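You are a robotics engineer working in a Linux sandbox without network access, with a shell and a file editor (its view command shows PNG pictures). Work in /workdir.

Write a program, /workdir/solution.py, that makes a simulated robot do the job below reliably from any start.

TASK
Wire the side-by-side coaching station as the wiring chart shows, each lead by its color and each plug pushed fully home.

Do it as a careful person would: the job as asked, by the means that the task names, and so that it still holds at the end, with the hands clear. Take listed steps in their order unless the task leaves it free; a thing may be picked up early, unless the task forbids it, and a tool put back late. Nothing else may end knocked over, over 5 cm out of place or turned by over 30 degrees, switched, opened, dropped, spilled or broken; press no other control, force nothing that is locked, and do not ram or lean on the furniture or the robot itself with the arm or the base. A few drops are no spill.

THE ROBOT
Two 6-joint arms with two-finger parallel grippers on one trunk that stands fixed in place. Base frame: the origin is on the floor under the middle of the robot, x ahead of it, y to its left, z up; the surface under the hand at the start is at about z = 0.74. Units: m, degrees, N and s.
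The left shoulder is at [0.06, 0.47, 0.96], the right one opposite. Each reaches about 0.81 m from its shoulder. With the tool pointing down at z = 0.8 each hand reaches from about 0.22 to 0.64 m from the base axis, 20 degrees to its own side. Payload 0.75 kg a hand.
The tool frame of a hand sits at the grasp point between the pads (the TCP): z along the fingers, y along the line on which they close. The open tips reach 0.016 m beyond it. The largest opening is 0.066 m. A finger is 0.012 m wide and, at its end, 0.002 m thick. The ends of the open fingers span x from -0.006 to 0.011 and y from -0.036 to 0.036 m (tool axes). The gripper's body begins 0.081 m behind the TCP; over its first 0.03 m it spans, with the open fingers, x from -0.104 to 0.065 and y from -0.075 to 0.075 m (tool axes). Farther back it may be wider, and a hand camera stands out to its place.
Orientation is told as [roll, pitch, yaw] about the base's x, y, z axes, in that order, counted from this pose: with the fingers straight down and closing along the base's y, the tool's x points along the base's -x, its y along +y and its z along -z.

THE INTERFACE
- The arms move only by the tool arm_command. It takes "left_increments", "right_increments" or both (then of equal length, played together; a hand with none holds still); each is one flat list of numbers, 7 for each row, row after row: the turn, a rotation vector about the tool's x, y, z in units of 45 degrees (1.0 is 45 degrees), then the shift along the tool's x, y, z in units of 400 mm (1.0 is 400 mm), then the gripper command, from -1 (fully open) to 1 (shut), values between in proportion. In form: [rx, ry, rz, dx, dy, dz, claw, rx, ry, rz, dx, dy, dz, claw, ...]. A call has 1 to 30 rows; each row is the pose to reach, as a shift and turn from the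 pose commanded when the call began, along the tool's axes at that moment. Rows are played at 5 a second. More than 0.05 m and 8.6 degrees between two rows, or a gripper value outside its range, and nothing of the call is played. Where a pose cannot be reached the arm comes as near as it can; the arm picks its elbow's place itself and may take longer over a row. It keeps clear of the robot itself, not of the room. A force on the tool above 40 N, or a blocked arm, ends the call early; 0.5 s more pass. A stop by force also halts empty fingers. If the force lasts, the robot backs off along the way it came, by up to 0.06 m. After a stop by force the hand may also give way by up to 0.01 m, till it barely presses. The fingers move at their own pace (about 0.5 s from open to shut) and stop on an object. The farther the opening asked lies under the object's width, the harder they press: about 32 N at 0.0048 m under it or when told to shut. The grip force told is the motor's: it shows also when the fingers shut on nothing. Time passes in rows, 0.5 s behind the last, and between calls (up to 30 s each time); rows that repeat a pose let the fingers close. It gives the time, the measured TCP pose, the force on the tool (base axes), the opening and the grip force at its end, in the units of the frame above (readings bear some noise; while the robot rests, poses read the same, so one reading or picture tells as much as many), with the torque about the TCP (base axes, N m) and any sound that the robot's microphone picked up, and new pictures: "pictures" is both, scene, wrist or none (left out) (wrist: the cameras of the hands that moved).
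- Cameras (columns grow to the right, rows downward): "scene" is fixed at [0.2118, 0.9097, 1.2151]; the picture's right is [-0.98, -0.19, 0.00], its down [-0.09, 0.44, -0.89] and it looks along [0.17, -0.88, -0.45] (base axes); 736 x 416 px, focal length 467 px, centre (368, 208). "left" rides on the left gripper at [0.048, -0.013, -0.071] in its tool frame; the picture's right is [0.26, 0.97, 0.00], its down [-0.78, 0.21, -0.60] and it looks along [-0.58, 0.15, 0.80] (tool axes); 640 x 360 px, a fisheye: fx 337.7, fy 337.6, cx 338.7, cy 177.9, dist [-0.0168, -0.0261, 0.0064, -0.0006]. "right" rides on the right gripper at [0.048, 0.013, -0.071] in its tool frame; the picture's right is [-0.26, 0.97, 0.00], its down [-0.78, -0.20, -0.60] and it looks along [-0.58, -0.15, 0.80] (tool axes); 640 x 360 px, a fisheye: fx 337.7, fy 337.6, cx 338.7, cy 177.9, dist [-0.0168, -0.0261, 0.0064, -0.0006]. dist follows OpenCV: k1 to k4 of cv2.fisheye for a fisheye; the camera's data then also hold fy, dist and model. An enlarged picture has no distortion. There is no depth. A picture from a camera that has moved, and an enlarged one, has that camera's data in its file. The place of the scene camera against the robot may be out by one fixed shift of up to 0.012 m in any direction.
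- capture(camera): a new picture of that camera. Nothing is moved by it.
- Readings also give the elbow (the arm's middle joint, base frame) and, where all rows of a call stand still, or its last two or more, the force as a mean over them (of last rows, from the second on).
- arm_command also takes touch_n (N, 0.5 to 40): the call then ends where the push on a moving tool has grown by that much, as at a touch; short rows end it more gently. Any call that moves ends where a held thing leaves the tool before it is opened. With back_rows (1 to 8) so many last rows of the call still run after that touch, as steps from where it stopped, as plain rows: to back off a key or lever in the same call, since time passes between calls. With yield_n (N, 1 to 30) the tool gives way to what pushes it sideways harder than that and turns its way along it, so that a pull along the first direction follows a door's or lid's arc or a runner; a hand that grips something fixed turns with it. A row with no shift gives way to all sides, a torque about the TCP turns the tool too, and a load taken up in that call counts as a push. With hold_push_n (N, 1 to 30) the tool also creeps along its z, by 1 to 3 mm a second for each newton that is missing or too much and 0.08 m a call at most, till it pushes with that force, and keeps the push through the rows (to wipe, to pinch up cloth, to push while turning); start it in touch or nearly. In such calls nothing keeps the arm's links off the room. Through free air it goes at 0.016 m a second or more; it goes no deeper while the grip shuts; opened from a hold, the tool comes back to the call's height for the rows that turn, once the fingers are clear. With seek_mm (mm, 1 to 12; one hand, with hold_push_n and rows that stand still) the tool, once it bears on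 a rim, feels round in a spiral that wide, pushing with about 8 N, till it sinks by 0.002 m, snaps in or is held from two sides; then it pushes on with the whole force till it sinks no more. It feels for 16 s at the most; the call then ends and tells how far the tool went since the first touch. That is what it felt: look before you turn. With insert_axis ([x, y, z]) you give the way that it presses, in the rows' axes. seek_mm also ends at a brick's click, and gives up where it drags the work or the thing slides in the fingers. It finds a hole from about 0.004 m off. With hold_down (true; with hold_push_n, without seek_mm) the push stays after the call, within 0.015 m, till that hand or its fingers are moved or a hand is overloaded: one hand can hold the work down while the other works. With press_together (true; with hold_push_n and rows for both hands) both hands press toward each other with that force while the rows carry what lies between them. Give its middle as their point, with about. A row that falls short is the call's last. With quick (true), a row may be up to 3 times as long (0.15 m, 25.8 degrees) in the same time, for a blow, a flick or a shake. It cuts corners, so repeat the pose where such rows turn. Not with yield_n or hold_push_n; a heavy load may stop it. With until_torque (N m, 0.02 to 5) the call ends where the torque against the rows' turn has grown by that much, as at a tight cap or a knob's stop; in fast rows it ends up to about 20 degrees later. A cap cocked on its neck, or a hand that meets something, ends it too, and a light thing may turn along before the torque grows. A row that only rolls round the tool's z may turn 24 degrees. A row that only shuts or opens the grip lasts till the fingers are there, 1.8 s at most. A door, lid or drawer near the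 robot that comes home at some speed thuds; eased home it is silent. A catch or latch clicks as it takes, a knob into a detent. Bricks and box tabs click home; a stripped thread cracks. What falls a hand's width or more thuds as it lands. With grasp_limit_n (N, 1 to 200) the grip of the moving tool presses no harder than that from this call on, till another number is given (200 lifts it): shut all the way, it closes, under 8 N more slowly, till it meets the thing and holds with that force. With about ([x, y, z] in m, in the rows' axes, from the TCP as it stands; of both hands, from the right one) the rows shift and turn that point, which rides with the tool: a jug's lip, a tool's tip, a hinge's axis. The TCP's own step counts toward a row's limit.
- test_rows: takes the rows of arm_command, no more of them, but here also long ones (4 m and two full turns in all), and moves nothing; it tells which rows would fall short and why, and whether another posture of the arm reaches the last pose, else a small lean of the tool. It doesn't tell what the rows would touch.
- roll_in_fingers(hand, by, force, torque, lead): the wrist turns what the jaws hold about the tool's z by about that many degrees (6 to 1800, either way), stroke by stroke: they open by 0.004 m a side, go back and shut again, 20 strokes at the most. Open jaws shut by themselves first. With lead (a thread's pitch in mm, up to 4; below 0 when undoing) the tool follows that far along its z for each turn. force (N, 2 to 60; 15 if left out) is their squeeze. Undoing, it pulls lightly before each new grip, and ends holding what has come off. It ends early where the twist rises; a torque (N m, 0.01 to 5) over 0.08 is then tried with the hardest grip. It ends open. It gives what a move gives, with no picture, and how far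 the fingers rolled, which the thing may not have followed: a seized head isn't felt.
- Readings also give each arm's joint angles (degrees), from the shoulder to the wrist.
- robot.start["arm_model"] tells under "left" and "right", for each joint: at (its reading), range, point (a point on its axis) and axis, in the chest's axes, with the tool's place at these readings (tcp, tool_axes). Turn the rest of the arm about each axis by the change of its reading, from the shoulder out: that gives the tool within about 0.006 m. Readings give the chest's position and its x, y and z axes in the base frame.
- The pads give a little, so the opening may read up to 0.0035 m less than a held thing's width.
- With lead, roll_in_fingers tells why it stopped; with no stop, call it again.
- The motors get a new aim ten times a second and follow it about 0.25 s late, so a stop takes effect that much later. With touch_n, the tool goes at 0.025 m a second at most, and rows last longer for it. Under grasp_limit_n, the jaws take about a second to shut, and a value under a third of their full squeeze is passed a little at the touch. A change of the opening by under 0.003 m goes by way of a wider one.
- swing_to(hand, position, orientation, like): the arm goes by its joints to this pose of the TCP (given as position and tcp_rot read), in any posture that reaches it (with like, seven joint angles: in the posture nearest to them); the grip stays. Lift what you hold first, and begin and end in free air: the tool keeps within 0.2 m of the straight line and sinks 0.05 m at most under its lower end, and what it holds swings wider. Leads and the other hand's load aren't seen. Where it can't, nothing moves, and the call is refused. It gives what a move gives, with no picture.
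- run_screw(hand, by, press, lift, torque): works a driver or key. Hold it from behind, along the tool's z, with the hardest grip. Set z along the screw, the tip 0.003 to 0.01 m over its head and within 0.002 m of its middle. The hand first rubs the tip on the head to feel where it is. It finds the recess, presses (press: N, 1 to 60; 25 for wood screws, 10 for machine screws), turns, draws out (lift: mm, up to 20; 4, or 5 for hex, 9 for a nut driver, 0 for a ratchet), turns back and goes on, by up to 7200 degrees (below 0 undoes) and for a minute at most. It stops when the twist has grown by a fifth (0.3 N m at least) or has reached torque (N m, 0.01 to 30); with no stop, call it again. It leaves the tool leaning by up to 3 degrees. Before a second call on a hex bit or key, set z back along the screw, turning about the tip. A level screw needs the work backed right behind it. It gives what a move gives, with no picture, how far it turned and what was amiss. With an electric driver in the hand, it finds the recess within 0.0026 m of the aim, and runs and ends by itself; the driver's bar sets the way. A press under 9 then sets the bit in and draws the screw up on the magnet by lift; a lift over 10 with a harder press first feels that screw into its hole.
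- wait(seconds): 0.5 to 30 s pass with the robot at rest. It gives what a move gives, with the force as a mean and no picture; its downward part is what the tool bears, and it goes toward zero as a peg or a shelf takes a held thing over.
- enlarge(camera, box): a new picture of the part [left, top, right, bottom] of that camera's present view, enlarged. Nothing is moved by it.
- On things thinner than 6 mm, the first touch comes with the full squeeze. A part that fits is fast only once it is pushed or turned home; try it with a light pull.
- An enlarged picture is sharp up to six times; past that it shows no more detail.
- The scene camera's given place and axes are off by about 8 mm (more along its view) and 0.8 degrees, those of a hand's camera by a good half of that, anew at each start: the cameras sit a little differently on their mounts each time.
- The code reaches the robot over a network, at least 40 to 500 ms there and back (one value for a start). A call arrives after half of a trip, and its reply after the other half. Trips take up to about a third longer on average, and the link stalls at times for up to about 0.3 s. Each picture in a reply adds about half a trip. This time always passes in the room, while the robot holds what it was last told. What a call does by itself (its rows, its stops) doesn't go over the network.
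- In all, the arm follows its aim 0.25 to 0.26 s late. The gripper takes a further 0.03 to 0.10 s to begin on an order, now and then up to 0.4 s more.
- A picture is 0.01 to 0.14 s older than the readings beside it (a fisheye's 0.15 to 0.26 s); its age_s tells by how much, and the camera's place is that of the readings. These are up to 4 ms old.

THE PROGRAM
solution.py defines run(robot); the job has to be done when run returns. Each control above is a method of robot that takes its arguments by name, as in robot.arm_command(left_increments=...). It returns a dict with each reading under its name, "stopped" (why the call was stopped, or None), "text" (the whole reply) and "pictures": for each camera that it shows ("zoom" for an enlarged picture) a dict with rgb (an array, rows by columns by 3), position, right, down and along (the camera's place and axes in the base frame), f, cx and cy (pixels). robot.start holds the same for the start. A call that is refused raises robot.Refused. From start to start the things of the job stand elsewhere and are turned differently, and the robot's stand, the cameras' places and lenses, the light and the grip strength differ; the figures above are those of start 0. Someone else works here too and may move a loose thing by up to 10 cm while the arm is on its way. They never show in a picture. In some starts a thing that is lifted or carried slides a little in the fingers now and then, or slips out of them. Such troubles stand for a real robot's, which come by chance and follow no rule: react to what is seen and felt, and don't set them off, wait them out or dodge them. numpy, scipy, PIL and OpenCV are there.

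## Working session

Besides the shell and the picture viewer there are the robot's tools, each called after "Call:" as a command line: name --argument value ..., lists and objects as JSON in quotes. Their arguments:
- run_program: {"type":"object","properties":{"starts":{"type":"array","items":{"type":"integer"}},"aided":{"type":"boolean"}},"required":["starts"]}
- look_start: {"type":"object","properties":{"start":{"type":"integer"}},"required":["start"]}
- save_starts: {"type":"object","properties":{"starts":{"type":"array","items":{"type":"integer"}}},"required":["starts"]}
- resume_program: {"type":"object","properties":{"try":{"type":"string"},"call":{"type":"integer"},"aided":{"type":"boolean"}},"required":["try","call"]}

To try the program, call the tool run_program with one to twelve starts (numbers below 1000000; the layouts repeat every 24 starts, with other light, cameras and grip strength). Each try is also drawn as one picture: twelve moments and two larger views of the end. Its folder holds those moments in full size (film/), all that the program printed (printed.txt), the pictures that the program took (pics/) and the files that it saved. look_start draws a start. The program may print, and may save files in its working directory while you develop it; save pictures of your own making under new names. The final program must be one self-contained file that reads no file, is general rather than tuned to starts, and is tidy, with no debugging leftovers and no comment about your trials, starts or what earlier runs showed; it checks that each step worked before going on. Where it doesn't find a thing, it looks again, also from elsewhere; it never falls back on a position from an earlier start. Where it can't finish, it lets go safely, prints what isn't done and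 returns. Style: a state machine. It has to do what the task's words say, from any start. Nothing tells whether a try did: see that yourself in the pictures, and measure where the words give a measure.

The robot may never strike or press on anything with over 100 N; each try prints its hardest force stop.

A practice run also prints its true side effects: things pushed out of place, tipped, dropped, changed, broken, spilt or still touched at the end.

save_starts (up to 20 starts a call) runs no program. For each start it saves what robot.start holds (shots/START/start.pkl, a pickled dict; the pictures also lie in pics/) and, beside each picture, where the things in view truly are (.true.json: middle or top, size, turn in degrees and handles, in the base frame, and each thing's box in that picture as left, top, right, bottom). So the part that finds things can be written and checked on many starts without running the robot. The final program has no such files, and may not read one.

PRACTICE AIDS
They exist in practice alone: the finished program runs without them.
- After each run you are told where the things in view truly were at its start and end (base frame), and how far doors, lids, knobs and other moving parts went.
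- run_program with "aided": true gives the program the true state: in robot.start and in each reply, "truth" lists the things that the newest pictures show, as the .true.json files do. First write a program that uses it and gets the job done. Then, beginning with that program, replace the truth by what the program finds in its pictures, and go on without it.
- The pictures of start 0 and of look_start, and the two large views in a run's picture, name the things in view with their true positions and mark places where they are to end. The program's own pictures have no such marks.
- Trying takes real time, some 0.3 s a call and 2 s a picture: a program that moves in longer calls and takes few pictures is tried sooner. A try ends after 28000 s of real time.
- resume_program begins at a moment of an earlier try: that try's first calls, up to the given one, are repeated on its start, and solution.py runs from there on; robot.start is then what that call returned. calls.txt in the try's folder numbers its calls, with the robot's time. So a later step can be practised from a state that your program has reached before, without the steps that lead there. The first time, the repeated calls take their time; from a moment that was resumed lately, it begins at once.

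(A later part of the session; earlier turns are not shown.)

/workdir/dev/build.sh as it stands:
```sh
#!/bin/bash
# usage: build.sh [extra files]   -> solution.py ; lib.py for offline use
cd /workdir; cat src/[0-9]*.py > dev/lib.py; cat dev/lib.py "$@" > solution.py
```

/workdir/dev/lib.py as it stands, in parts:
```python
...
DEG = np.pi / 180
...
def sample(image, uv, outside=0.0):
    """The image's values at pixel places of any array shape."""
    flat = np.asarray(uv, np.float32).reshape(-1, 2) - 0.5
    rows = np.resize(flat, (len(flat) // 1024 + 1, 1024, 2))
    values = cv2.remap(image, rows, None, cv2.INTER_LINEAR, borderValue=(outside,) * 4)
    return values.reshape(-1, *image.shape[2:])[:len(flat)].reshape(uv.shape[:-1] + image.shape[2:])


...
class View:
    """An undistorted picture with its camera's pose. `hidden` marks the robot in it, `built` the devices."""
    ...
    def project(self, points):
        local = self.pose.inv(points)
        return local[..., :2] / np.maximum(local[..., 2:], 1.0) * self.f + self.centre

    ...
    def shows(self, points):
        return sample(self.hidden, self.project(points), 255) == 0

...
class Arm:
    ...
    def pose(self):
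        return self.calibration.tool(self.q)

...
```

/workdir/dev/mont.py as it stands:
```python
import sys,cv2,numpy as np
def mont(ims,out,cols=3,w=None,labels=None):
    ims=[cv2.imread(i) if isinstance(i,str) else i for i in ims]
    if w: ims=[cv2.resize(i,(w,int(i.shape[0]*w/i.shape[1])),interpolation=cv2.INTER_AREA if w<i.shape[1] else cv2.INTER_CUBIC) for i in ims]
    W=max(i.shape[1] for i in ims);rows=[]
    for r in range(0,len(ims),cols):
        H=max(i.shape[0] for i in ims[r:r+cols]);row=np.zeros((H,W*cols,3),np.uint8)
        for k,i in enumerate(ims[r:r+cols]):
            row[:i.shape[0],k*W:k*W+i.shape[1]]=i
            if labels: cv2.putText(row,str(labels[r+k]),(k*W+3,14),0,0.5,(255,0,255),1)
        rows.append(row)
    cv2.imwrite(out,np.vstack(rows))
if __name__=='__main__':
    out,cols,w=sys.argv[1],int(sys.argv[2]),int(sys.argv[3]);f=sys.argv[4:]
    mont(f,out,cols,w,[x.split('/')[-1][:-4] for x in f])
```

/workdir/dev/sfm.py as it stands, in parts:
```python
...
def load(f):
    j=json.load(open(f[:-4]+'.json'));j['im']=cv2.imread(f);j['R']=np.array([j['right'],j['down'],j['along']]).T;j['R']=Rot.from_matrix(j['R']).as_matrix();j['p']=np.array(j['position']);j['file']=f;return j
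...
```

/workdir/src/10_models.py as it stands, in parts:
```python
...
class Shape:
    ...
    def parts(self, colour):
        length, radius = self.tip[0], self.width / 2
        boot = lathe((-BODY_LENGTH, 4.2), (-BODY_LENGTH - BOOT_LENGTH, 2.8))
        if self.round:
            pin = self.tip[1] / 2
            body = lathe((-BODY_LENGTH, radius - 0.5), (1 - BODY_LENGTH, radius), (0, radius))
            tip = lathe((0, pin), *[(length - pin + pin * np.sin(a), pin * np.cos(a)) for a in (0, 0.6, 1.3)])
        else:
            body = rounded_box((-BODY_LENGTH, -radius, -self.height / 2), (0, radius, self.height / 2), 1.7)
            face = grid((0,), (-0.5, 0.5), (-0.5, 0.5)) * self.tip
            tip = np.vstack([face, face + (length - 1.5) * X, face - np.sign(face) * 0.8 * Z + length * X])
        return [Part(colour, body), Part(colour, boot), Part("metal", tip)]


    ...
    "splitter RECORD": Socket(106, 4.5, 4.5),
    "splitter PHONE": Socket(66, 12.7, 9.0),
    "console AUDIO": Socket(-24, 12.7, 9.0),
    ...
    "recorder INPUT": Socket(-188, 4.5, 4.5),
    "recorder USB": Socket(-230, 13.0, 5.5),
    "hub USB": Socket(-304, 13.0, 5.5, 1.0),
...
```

View /workdir/v/a.png

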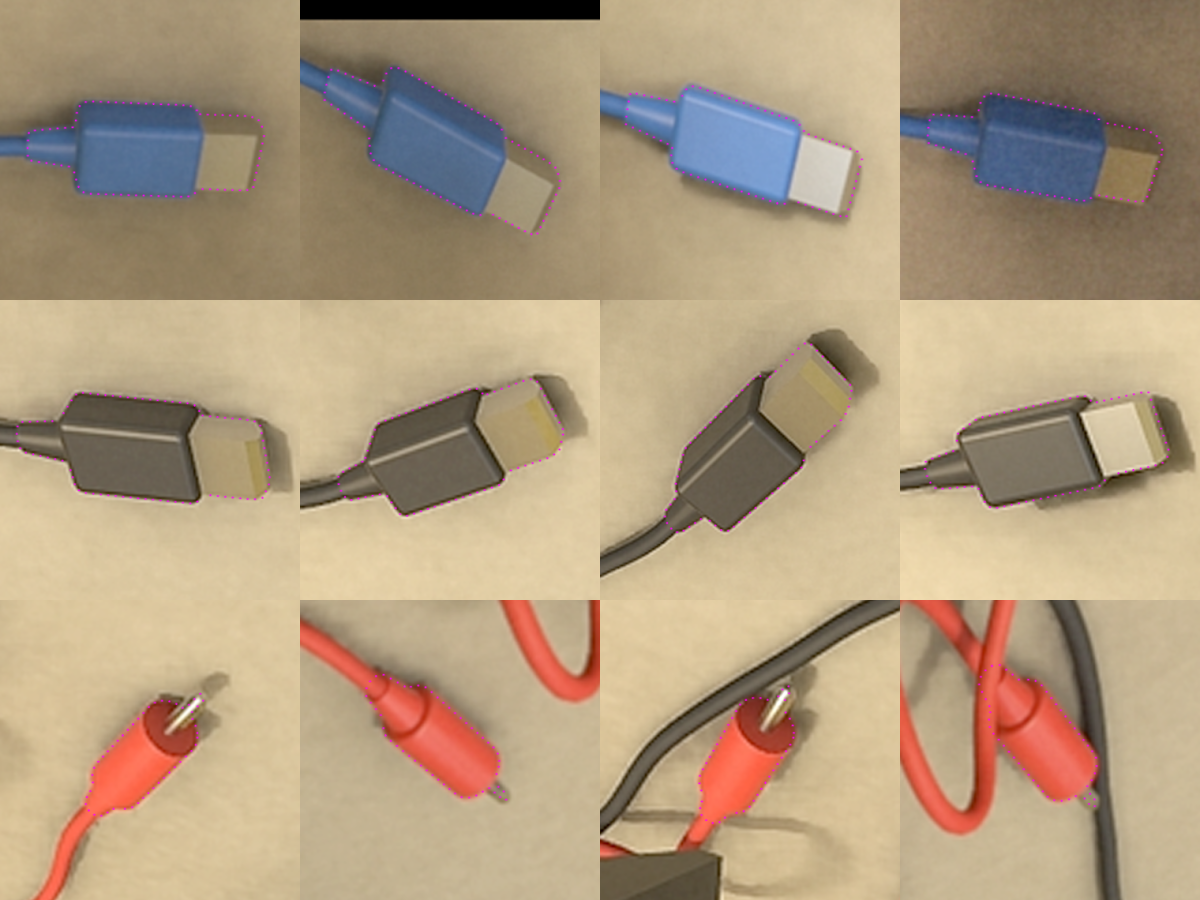

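```bash
cd /workdir && sed -i 's/12.7, 9.0/13.1, 9.2/; s/13.0, 5.5/13.4, 5.8/; s/boot = lathe((-BODY_LENGTH, 4.2), (-BODY_LENGTH - BOOT_LENGTH, 2.8))/boot = lathe((-BODY_LENGTH, 4.0), (-BODY_LENGTH - BOOT_LENGTH, 2.7))/' src/10_models.py && dev/build.sh && cat > dev/t1.py <<'E'
from util import *
out=pickle.load(open('dev/cal2.pkl','rb'));ims=[]
y,u=np.meshgrid(np.arange(400,-150,-1.),np.arange(280,-10,-1.));a=30*DEG
P=np.dstack([160+u*np.sin(a),y,u*np.cos(a)])
for s,k in ((0,3),(17,1),(8,1),(9,1)):
    c=[]
    for r in out[s][3]:
        v=View(r[6],r[3]);v.hidden=r[7];c.append((v.shows(P[::10,::10]).mean(),v))
    c.sort(key=lambda x:-x[0])
    for f,v in c[:k]: ims.append(sample(v.rgb,v.project(P))[:,:,::-1].copy());print(s,v.pose.p,f)
mont(ims,'v/a.png',3)
E
python dev/t1.py
```

```text
0 [-335.96 -151.72  259.52] 0.9184952978056427
0 [-324.37  243.52  249.6 ] 0.7793103448275862
0 [-358.85  156.82  274.11] 0.631974921630094
17 [-288.22  229.04  197.27] 0.7642633228840126
8 [-313.26  345.21  239.78] 0.974294670846395
9 [-344.8  -204.56  249.05] 0.8181818181818182
```

View /workdir/v/a.png

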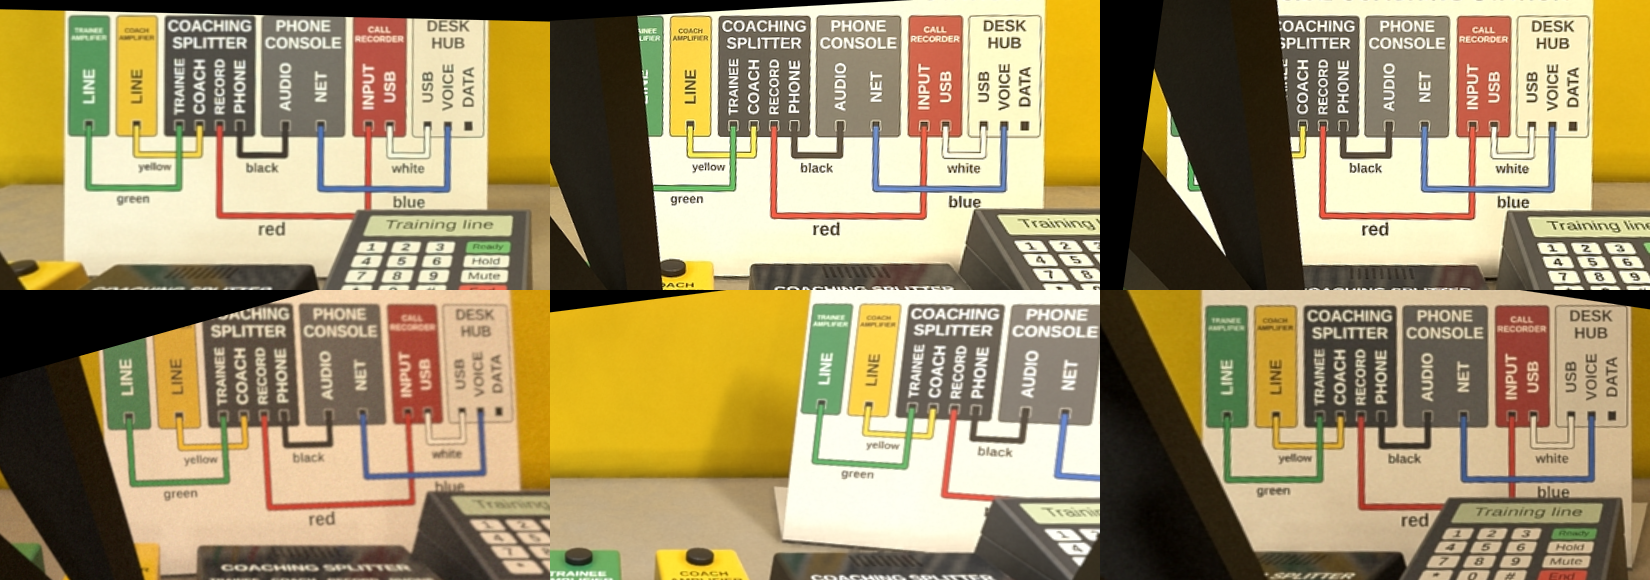

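```bash
cd /workdir && ls src dev && wc -l src/* && cat dev/build.sh
```

```text
dev:
W.pkl
an1.py
an2.py
an3.py
base0.py
build.sh
cal.pkl
cal2.pkl
det.py
exp1.py
exp2.py
exp3.py
fing.py
fing2.py
fx.txt
kin0.py
lib.py
mont.py
ortho.py
ortho2.py
ortho3.py
pdim.py
plugs.pkl
scene.py
sfm.py
sfm0.pkl
sfm17.pkl
sfmb0.pkl
sfmb17.pkl
sfmc0.pkl
show.py
stat.py
stations.pkl
survey.py
t1.py
util.py

src:
00_head.py
05_dev.py
10_models.py
20_view.py
30_station.py
40_plugs.py
50_kin.py
60_arm.py
   90 src/00_head.py
   28 src/05_dev.py
   92 src/10_models.py
  237 src/20_view.py
   75 src/30_station.py
   57 src/40_plugs.py
  119 src/50_kin.py
  131 src/60_arm.py
  829 total
#!/bin/bash
# usage: build.sh [extra files]   -> solution.py ; lib.py for offline use
cd /workdir; cat src/[0-9]*.py > dev/lib.py; cat dev/lib.py "$@" > solution.py
```

```bash
cd /workdir && cat src/00_head.py src/05_dev.py src/10_models.py src/20_view.py
```

```text
"""Wires the side-by-side coaching station.

Lengths are in mm and angles in radians. The station's frame has its origin on the table under the
devices' common front face: x points into the sockets, y to the left and z up.
"""
from dataclasses import dataclass, field
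from functools import cached_property
from itertools import product

import cv2
import numpy as np
from scipy import ndimage
from scipy.spatial.transform import Rotation

DEG = np.pi / 180
X, Y, Z = np.eye(3)


# ---------------------------------------------------------------- geometry

def unit(v):
    return v / np.maximum(np.linalg.norm(v, axis=-1, keepdims=True), 1e-12)


def turn(rotvec):
    return Rotation.from_rotvec(rotvec).as_matrix()


def rotvec(matrix):
    return Rotation.from_matrix(matrix).as_rotvec()


def wrap(angle):
    return (angle + np.pi) % (2 * np.pi) - np.pi


def grid(xs, ys, zs):
    return np.array(list(product(xs, ys, zs)), float)


class Pose:
    """A rigid transform: pose(points) maps points, a @ b chains two."""

    def __init__(self, R=np.eye(3), p=(0, 0, 0)):
        self.R, self.p = np.array(R, float), np.array(p, float)

    def __call__(self, points):
        return np.asarray(points) @ self.R.T + self.p

    def __matmul__(self, other):
        return Pose(self.R @ other.R, self(other.p))

    @property
    def inv(self):
        return Pose(self.R.T, -self.p @ self.R)

    @property
    def heading(self):
        return np.arctan2(self.R[1, 0], self.R[0, 0])

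    def shifted(self, shift):
        return Pose(self.R, self.p + shift)

    def moved(self, step):
        """This pose after a step (turn, shift) along its own axes."""
        return self @ Pose(turn(step[:3]), step[3:])

    def step_to(self, other):
        return np.r_[rotvec(self.R.T @ other.R), (other.p - self.p) @ self.R]


def spread(turns, shifts):
    """Standard deviations of a step, from degrees and millimetres."""
    return np.r_[np.broadcast_to(turns, 3) * DEG, np.broadcast_to(shifts, 3)]


def rounded_box(low, high, radius=0.0):
    """Points whose convex hull is a box with rounded edges."""
    low, high = np.array(low, float), np.array(high, float)
    signs = grid(*[(-1, 1)] * 3)[:, None]
    bulge = unit(grid(*[(0, 0.45, 1)] * 3)[1:]) if radius else np.zeros((1, 3))
    return ((low + high) / 2 + signs * ((high - low) / 2 - radius + radius * bulge)).reshape(-1, 3)


def lathe(*rings):
    """Points on rings (x, radius) round the x axis."""
    a = np.linspace(0, 2 * np.pi, 36, endpoint=False)
    return np.vstack([np.c_[np.full_like(a, x), r * np.cos(a), r * np.sin(a)] for x, r in rings])


#DEV{
import pickle as _pickle, time as _time, os as _os
np.set_printoptions(precision=2, suppress=True, linewidth=250)
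_state = {"t": 0, "n": 0, "calls": 0}
def note(*a):
    line = "%6.1f " % _state["t"] + " ".join(str(np.round(x, 2)) if isinstance(x, (float, np.floating)) else str(x) for x in a)
    if _os.environ.get("NOTE"): print(line)
    elif "runs/" in _os.getcwd(): open("log.txt", "a").write(line + "\n")
def trace(arm, options):
    r = arm.reply; _state["t"] = r["t"]; _state["calls"] += 1
    extra = [l for l in r["text"].split("\n") if not l.startswith(("left", "right", "chest", "t:", "stops so far"))]
    with open("trace.pkl", "ab") as f: _pickle.dump((arm.name, r["t"], arm.linkage.inverse(arm.aim, arm.q)[0], arm.q, arm.force, options, r["stopped"], arm.pose.R, arm.pose.p), f)
    note("  #%d" % _state["calls"], arm.name[0], arm.pose.p.round(1), "F", arm.force, "gap", arm.gap, options or "", " | ".join(extra)[:400])
def keep(arm, view, picture):
    _state["n"] += 1; _state["calls"] += 1; view.number = _state["n"]
    told = camera_pose(picture) @ arm.told_mount.inv
    note("  #%d view" % _state["calls"], _state["n"], arm.name[0], "f", view.f, "drift", told.p - arm.reading.p)
    _views.append((arm.name, view, arm.pose, arm.gap, arm.q))
    flush(3)
_views = []
def flush(left=0):
    while len(_views) > left:
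        name, v, tool, gap, q = _views.pop(0)
        _pickle.dump(dict(name=name, png=cv2.imencode(".png", v.rgb)[1], hidden=cv2.imencode(".png", v.hidden)[1], f=v.f, cx=v.centre[0], cy=v.centre[1],
                          pose=(v.pose.R, v.pose.p), tool=(tool.R, tool.p), gap=gap, q=q, marks=getattr(v, "marks", [])), open("view%03d.pkl" % v.number, "wb"))
def mark(views, colour, pose):
    for v in views: v.marks = getattr(v, "marks", []) + [(colour, pose.R, pose.p)]
#DEV}
# ---------------------------------------------------------------- what the things look like

@dataclass
class Part:
    """A convex piece of one colour."""
    colour: str
    points: np.ndarray

    def at(self, pose):
        return Part(self.colour, pose(self.points))


@dataclass
class Socket:
    y: float
    width: float
    height: float
    face: float = 0.25  # brightness of the face round it, as a share of its rim's

    @property
    def centre(self):
        return np.array([0.0, self.y, SOCKET_HEIGHT])


@dataclass
class Shape:
    """A plug: its body lies behind x = 0, with the boot behind that, and its metal tip ahead."""
    width: float
    height: float
    tip: tuple  # length, width, height
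    round: bool = False

    def parts(self, colour):
        length, radius = self.tip[0], self.width / 2
        boot = lathe((-BODY_LENGTH, 4.0), (-BODY_LENGTH - BOOT_LENGTH, 2.7))
        if self.round:
            pin = self.tip[1] / 2
            body = lathe((-BODY_LENGTH, radius - 0.5), (1 - BODY_LENGTH, radius), (0, radius))
            tip = lathe((0, pin), *[(length - pin + pin * np.sin(a), pin * np.cos(a)) for a in (0, 0.6, 1.3)])
        else:
            body = rounded_box((-BODY_LENGTH, -radius, -self.height / 2), (0, radius, self.height / 2), 1.7)
            face = grid((0,), (-0.5, 0.5), (-0.5, 0.5)) * self.tip
            tip = np.vstack([face, face + (length - 1.5) * X, face - np.sign(face) * 0.8 * Z + length * X])
        return [Part(colour, body), Part(colour, boot), Part("metal", tip)]


def device(colour, right, left, depth, desk=0.0):
    """A box on the table; `desk` is the height of a sloping top at its back."""
    points = rounded_box((0.2, right, 0), (depth, left, DEVICE_HEIGHT), 4.8)
    if desk:
        sides = (right + 1, left - 1)
        points = np.vstack([points, grid((1.2,), sides, (60,)), grid((depth - 1,), sides, (desk,))])
    return Part(colour, points)


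TABLE_HEIGHT = 740.0
DEVICE_HEIGHT = 58.5
SOCKET_HEIGHT = 28.2
DEVICES = [device("green", 333.3, 398.7, 85), device("yellow", 238.3, 303.8, 85), device("black", 43.6, 208.4, 80),
           device("black", -134, 16, 120.4, 89.5), device("red", -254, -164, 80), device("white", -406.7, -281.3, 80.5)]
SOCKETS = {
    "trainee amplifier LINE": Socket(366, 4.5, 4.5),
    "coach amplifier LINE": Socket(271, 4.5, 4.5),
    "splitter TRAINEE": Socket(186, 4.5, 4.5),
    "splitter COACH": Socket(146, 4.5, 4.5),
    "splitter RECORD": Socket(106, 4.5, 4.5),
    "splitter PHONE": Socket(66, 13.1, 9.2),
    "console AUDIO": Socket(-24, 13.1, 9.2),
    "console NET": Socket(-94, 13.1, 9.2),
    "recorder INPUT": Socket(-188, 4.5, 4.5),
    "recorder USB": Socket(-230, 13.4, 5.8),
    "hub USB": Socket(-304, 13.4, 5.8, 1.0),
    "hub VOICE": Socket(-344, 13.1, 9.2, 1.0),
    "hub DATA": Socket(-384, 13.1, 9.2, 1.0),
}

BODY_LENGTH = 26.0
BOOT_LENGTH = 10.0
JACK = Shape(12, 12, (14, 3.5, 3.5), round=True)
MODULAR = Shape(15, 13, (13, 11.7, 8))
USB = Shape(16, 10, (9, 12, 4.5))
SHAPES = {"green": JACK, "yellow": JACK, "red": JACK, "black": MODULAR, "blue": MODULAR, "white": USB}

# One finger of the shut hand, in the tool's axes.
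FINGER = np.vstack([grid((-1.5, 8.5), (0, 1.5), (16,)), grid((-21.7, 20.3), (5.7, 26.2), (-40,))])
KNUCKLE = np.vstack([grid((-15, 17), (3.9, 19), (-22,)), grid((-20, 32), (5.2, 30), (-35,)), grid((-26, 35), (6.7, 34), (-50,))])


def fingers(gap, piece=FINGER):
    return [Part("black", (piece + gap / 2 * Y) * (1, side, 1)) for side in (-1, 1)]


# ---------------------------------------------------------------- pictures

# The mix of red, green and blue that is high on each colour once the table is made grey.
COLOUR_MIX = {"green": (-1, 1, 0), "red": (1, -1, 0), "yellow": (0.3, 0.5, -0.8), "blue": (-0.6, 0, 0.6),
              "black": (-0.4, -0.4, 0), "white": (0, 0.3, 0.7), "metal": (0, 0.4, 0.6)}


def ramp(value, low, high):
    return np.clip((value - low) / (high - low), 0, 1)


def sample(image, uv, outside=0.0):
    """The image's values at pixel places of any array shape."""
    flat = np.asarray(uv, np.float32).reshape(-1, 2) - 0.5
    rows = np.resize(flat, (len(flat) // 1024 + 1, 1024, 2))
    values = cv2.remap(image, rows, None, cv2.INTER_LINEAR, borderValue=(outside,) * 4)
    return values.reshape(-1, *image.shape[2:])[:len(flat)].reshape(uv.shape[:-1] + image.shape[2:])


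def colour_map(image, colour):
    """How much (0 to 1) each pixel of an image, in which the table reads 1, is of that colour."""
    r, g, b = np.moveaxis(np.log(image + 0.05), -1, 0)
    if colour == "green":
        return ramp(g - r, 0.2, 0.5) * ramp(g - b, -0.15, 0.05)
    if colour == "red":
        return ramp(r - g, 0.3, 0.6)
    if colour == "yellow":
        return ramp(g - b, 0.4, 0.8) * ramp(abs(r - g - 0.1), 0.45, 0.3)
    if colour == "blue":
        return ramp(b - r, 0.6, 1.0) * ramp(b - g, 0.1, 0.3)
    plain = ramp(abs(r - g + 0.05), 0.45, 0.25)
    if colour == "black":
        return ramp(r, -0.35, -0.75) * plain
    return ramp(b, 0.15, 0.4) * ramp(g, -0.1, 0.1) * plain


class View:
    """An undistorted picture with its camera's pose. `hidden` marks the robot in it, `built` the devices."""

    def __init__(self, picture, pose):
        self.rgb, self.pose, self.f = picture["rgb"], pose, picture["f"]
        self.centre = np.array([picture["cx"], picture["cy"]])
        self.hidden = self.built = np.zeros(self.rgb.shape[:2], np.uint8)
        self.maps = {}

    @cached_property
    def bare(self):
        """The pixels that may show the bare table."""
        r, g, b = np.moveaxis(cv2.blur(self.rgb, (3, 3)) + np.float32(1), -1, 0)
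        return (r > 1.05 * g) & (r < 1.45 * g) & (b > 0.5 * g) & (b < 0.92 * g) & (g > 60) & (self.hidden | self.built == 0)

    @cached_property
    def image(self):
        """The picture divided by the table's colour."""
        table = np.median(self.rgb[self.bare][::7], axis=0) if self.bare.sum() > 3000 else (165, 140, 100)
        return self.rgb / np.float32(table)

    @cached_property
    def even(self):
        """The image with the light on the table evened out."""
        light = self.image[..., 0]
        table = np.float32(self.bare & (light > 0.55) & (abs(self.image[..., 2] - light) < 0.15 * light))
        total, count = (cv2.stackBlur(layer, (121, 121)) + 0.01 for layer in (light * table, table))
        return cv2.GaussianBlur(self.image, (0, 0), 0.7) * (count / total)[..., None]

    @cached_property
    def edges(self):
        """The crisp edges, as vectors at twice the angle of their normals."""
        shade = cv2.GaussianBlur(np.log(self.image + 0.15), (0, 0), 1.2)
        dx, dy = cv2.Sobel(shade, -1, 1, 0) / 8, cv2.Sobel(shade, -1, 0, 1) / 8
        doubled = np.dstack([np.sum(dx * dx - dy * dy, axis=2), np.sum(2 * dx * dy, axis=2)])
        strength = np.linalg.norm(doubled, axis=2) ** 0.5
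        crisp = np.maximum(strength - cv2.GaussianBlur(strength, (0, 0), 2.5) - 0.3 * np.median(strength), 0)
        return unit(doubled) * (crisp / (crisp + 0.012))[..., None]

    def likeness(self, colour):
        if colour not in self.maps:
            self.maps[colour] = np.float32(colour_map(self.even, colour))
        return self.maps[colour]

    def project(self, points):
        local = self.pose.inv(points)
        return local[..., :2] / np.maximum(local[..., 2:], 1.0) * self.f + self.centre

    def pixels_per_mm(self, points):
        return self.f / np.maximum(self.pose.inv(points)[..., 2], 1.0)

    def shows(self, points):
        return sample(self.hidden, self.project(points), 255) == 0

    def hull(self, points):
        """Indices of the points that form the convex outline, and their pixel places."""
        uv = self.project(points)
        order = cv2.convexHull(uv.astype(np.float32), returnPoints=False).ravel()
        return order, uv[order]

    def cover(self, parts, margin):
        """A mask of what the parts cover, and `margin` mm round it."""
        mask = np.zeros_like(self.hidden)
        for part in parts:
            if self.pose.inv(part.points)[:, 2].max() > 1.0:
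                corners = np.int32(np.clip(self.hull(part.points)[1], -30000, 30000))
                width = 2 * margin * self.pixels_per_mm(part.points).min()
                cv2.fillConvexPoly(mask, corners, 255)
                cv2.polylines(mask, [corners], True, 255, int(np.clip(width, 1, 200)))
        return mask

    def on_level(self, uv, height):
        """The points at this height above the table that show at these pixels."""
        rays = np.c_[(uv - self.centre) / self.f, np.ones(len(uv))] @ self.pose.R.T
        return self.pose.p + rays * (height - self.pose.p[2]) / np.minimum(rays[:, 2:], -1e-3)

    def outline(self, parts, spacing):
        """For each part, its visible outline: points, and outward normals in the picture."""
        hulls = [self.hull(part.points) for part in parts]
        sides = [unit(np.roll(uv, -1, axis=0) - uv)[:, ::-1] * (1, -1) for _, uv in hulls]
        for i, (part, (order, _)) in enumerate(zip(parts, hulls)):
            corners = part.points[np.r_[order, order[0]]]
            if self.pose.inv(corners)[:, 2].min() < 5.0:
                continue
            scale = self.pixels_per_mm(corners.mean(axis=0))
            run = np.r_[0, np.cumsum(np.linalg.norm(np.diff(self.project(corners), axis=0), axis=1))]
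            marks = np.arange(0.5 * spacing * scale, run[-1], spacing * scale)
            points = np.stack([np.interp(marks, run, corners[:, k]) for k in range(3)], axis=1)
            normals = sides[i][np.searchsorted(run, marks) - 1]
            keep = self.shows(points)
            for j, (_, uv) in enumerate(hulls):
                if j != i:
                    beyond = self.project(points) @ sides[j].T - np.sum(uv * sides[j], axis=1)
                    keep &= beyond.max(axis=1) > 0.3 * scale
            if keep.any():
                yield part.colour, points[keep], normals[keep]

    def planes(self, uv, normals):
        """The planes through the camera that show as lines through uv with these normals."""
        tilt = -np.sum((uv - self.centre) * normals, axis=1) / self.f
        across = unit(np.c_[normals, tilt]) @ self.pose.R.T
        return np.c_[across, across @ self.pose.p]

    def edge_clues(self, parts, spacing, reach):
        """Rows (point, plane, weight): each outline point lies in the plane of the edge found by it."""
        clues = [np.zeros((0, 8))]
        for colour, points, normals in self.outline(parts, spacing):
            span = max(reach * self.pixels_per_mm(points).mean(), 2.5)
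            step = max(0.5, span / 20)
            offsets = np.arange(-np.ceil(span / step) - 4, np.ceil(span / step) + 5) * step
            uv = self.project(points)
            lines = uv[:, None] + offsets[:, None] * normals[:, None]
            beside = normals[:, None, ::-1] * (1, -1)
            strips = np.mean([sample(self.image, lines + k * beside) for k in (-2, -1, 0, 1, 2)], axis=0)
            slope = -ndimage.gaussian_filter1d(strips @ COLOUR_MIX[colour], 1.5, axis=1, order=1)
            if colour == "metal":
                slope = abs(slope)
            slope *= 1 - ndimage.maximum_filter1d(sample(self.hidden, lines, 255), 9, axis=1) / 255
            slope /= strips.mean(axis=(1, 2))[:, None] + 0.2
            crest = (slope >= np.roll(slope, 1, 1)) & (slope > np.roll(slope, -1, 1)) & (abs(offsets) <= span)
            score = np.sqrt(np.maximum(slope, 0)) * crest * np.exp(-0.7 * (offsets / span) ** 2)
            rows, best = np.arange(len(uv)), np.clip(score.argmax(axis=1), 1, len(offsets) - 2)
            before, peak, after = (slope[rows, best + k] for k in (-1, 0, 1))
            found = offsets[best] + step * 0.5 * (after - before) / np.maximum(2 * peak - before - after, 1e-6)
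            weight = ramp(peak, 0.005, 0.025) * crest[rows, best]
            found = np.where(weight > 0, found, 0)
            clues.append(np.c_[points, self.planes(uv + found[:, None] * normals, normals), weight])
        return np.vstack(clues)


def misfit(clues):
    return np.sum(clues[:, :3] * clues[:, 3:6], axis=1) - clues[:, 6]


def solve_pose(clues, pose, prior, sigma, noise):
    """Moves a thing, whose points the clues give at `pose`, onto their planes: (pose, covariance)."""
    local, across = pose.inv(clues[:, :3]), clues[:, 3:6]
    for loose in (4, 2, 1, 1, 1):
        miss = np.sum(pose(local) * across, axis=1) - clues[:, 6]
        weight = clues[:, 7] / (1 + (miss / (2 * noise * loose)) ** 2) ** 2 / (3 * noise) ** 2
        slopes = np.c_[np.cross(local, across @ pose.R), across @ pose.R]
        covariance = np.linalg.inv(slopes.T * weight @ slopes + np.diag(sigma ** -2))
        pose = pose.moved(covariance @ (pose.step_to(prior) / sigma ** 2 - slopes.T @ (weight * miss)))
    return pose, covariance


class Match:
    """Scores steps from a pose: each part's colour inside its outline and not outside, and edges along it."""

    def __init__(self, view, parts, pose, depths, spacing):
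        self.view, self.pose, self.colours = view, pose, []
        points, normals = [np.zeros((0, 3))], [np.zeros((0, 2))]
        for colour, rim, across in view.outline([part.at(pose) for part in parts], spacing):
            points.append(rim)
            normals.append(across)
            if colour != "metal":
                out = view.planes(view.project(rim), across)[:, :3]
                inner, outer = (pose.inv(np.vstack([rim + side * d * out for d in depths])) for side in (-1, 1))
                self.colours.append((view.likeness(colour), inner, outer))
        u, v = np.vstack(normals).T
        self.rim, self.doubled, self.layers = pose.inv(np.vstack(points)), np.c_[u * u - v * v, 2 * u * v], len(depths)
        blur = int(np.clip(0.6 * depths[0] * view.pixels_per_mm(pose.p), 1, 8))
        if blur not in view.maps:
            view.maps[blur] = cv2.GaussianBlur(view.edges * (view.hidden == 0)[..., None], (0, 0), blur) * (blur + 0.5)
        self.edges = view.maps[blur]

    def scores(self, steps):
        turns = np.swapaxes(turn(steps[:, :3]), 1, 2)

        def pixels(points):
            return self.view.project(self.pose(points @ turns + steps[:, None, 3:]))

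        total = np.sum(np.minimum(np.sum(sample(self.edges, pixels(self.rim)) * self.doubled, axis=2), 1), axis=1)
        for likeness, *pair in self.colours:
            inner, outer = map(pixels, pair)
            seen = sample(self.view.hidden, inner, 255) | sample(self.view.hidden, outer, 255) == 0
            total += np.sum((sample(likeness, inner) - sample(likeness, outer)) * seen, axis=1) / self.layers
        return total / (2 * max(len(self.rim), 12))

    def search(self, sigma, tries, shrinks=(0.4, 0.3, 0.2, 0.12, 0.07, 0.04)):
        """The best pose that a narrowing random search finds, and its score."""
        random = np.random.default_rng(0)
        steps = random.normal(size=(tries, 6)) * sigma
        for shrink in shrinks:
            best = steps[np.argsort(-self.scores(steps))[:10]]
            near = np.repeat(best, max(tries // 80, 6), axis=0)
            steps = np.vstack([best, near + random.normal(size=near.shape) * sigma * shrink])
        scores = self.scores(steps)
        return self.pose.moved(steps[scores.argmax()]), scores.max()


def fit_pose(views, parts, pose, prior, sigma, reaches, spacing):
    """Fits a thing's outline to the edges in the views: (pose, covariance, share of outline found)."""
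    for reach in reaches:
        placed = [part.at(pose) for part in parts]
        clues = np.vstack([view.edge_clues(placed, spacing, reach) for view in views])
        pose, covariance = solve_pose(clues, pose, prior, sigma, reach / 6)
    found = np.sum(np.minimum(2 * clues[:, 7], 1) * (abs(misfit(clues)) < reach / 2))
    return pose, covariance, found / max(len(clues), 10)
```

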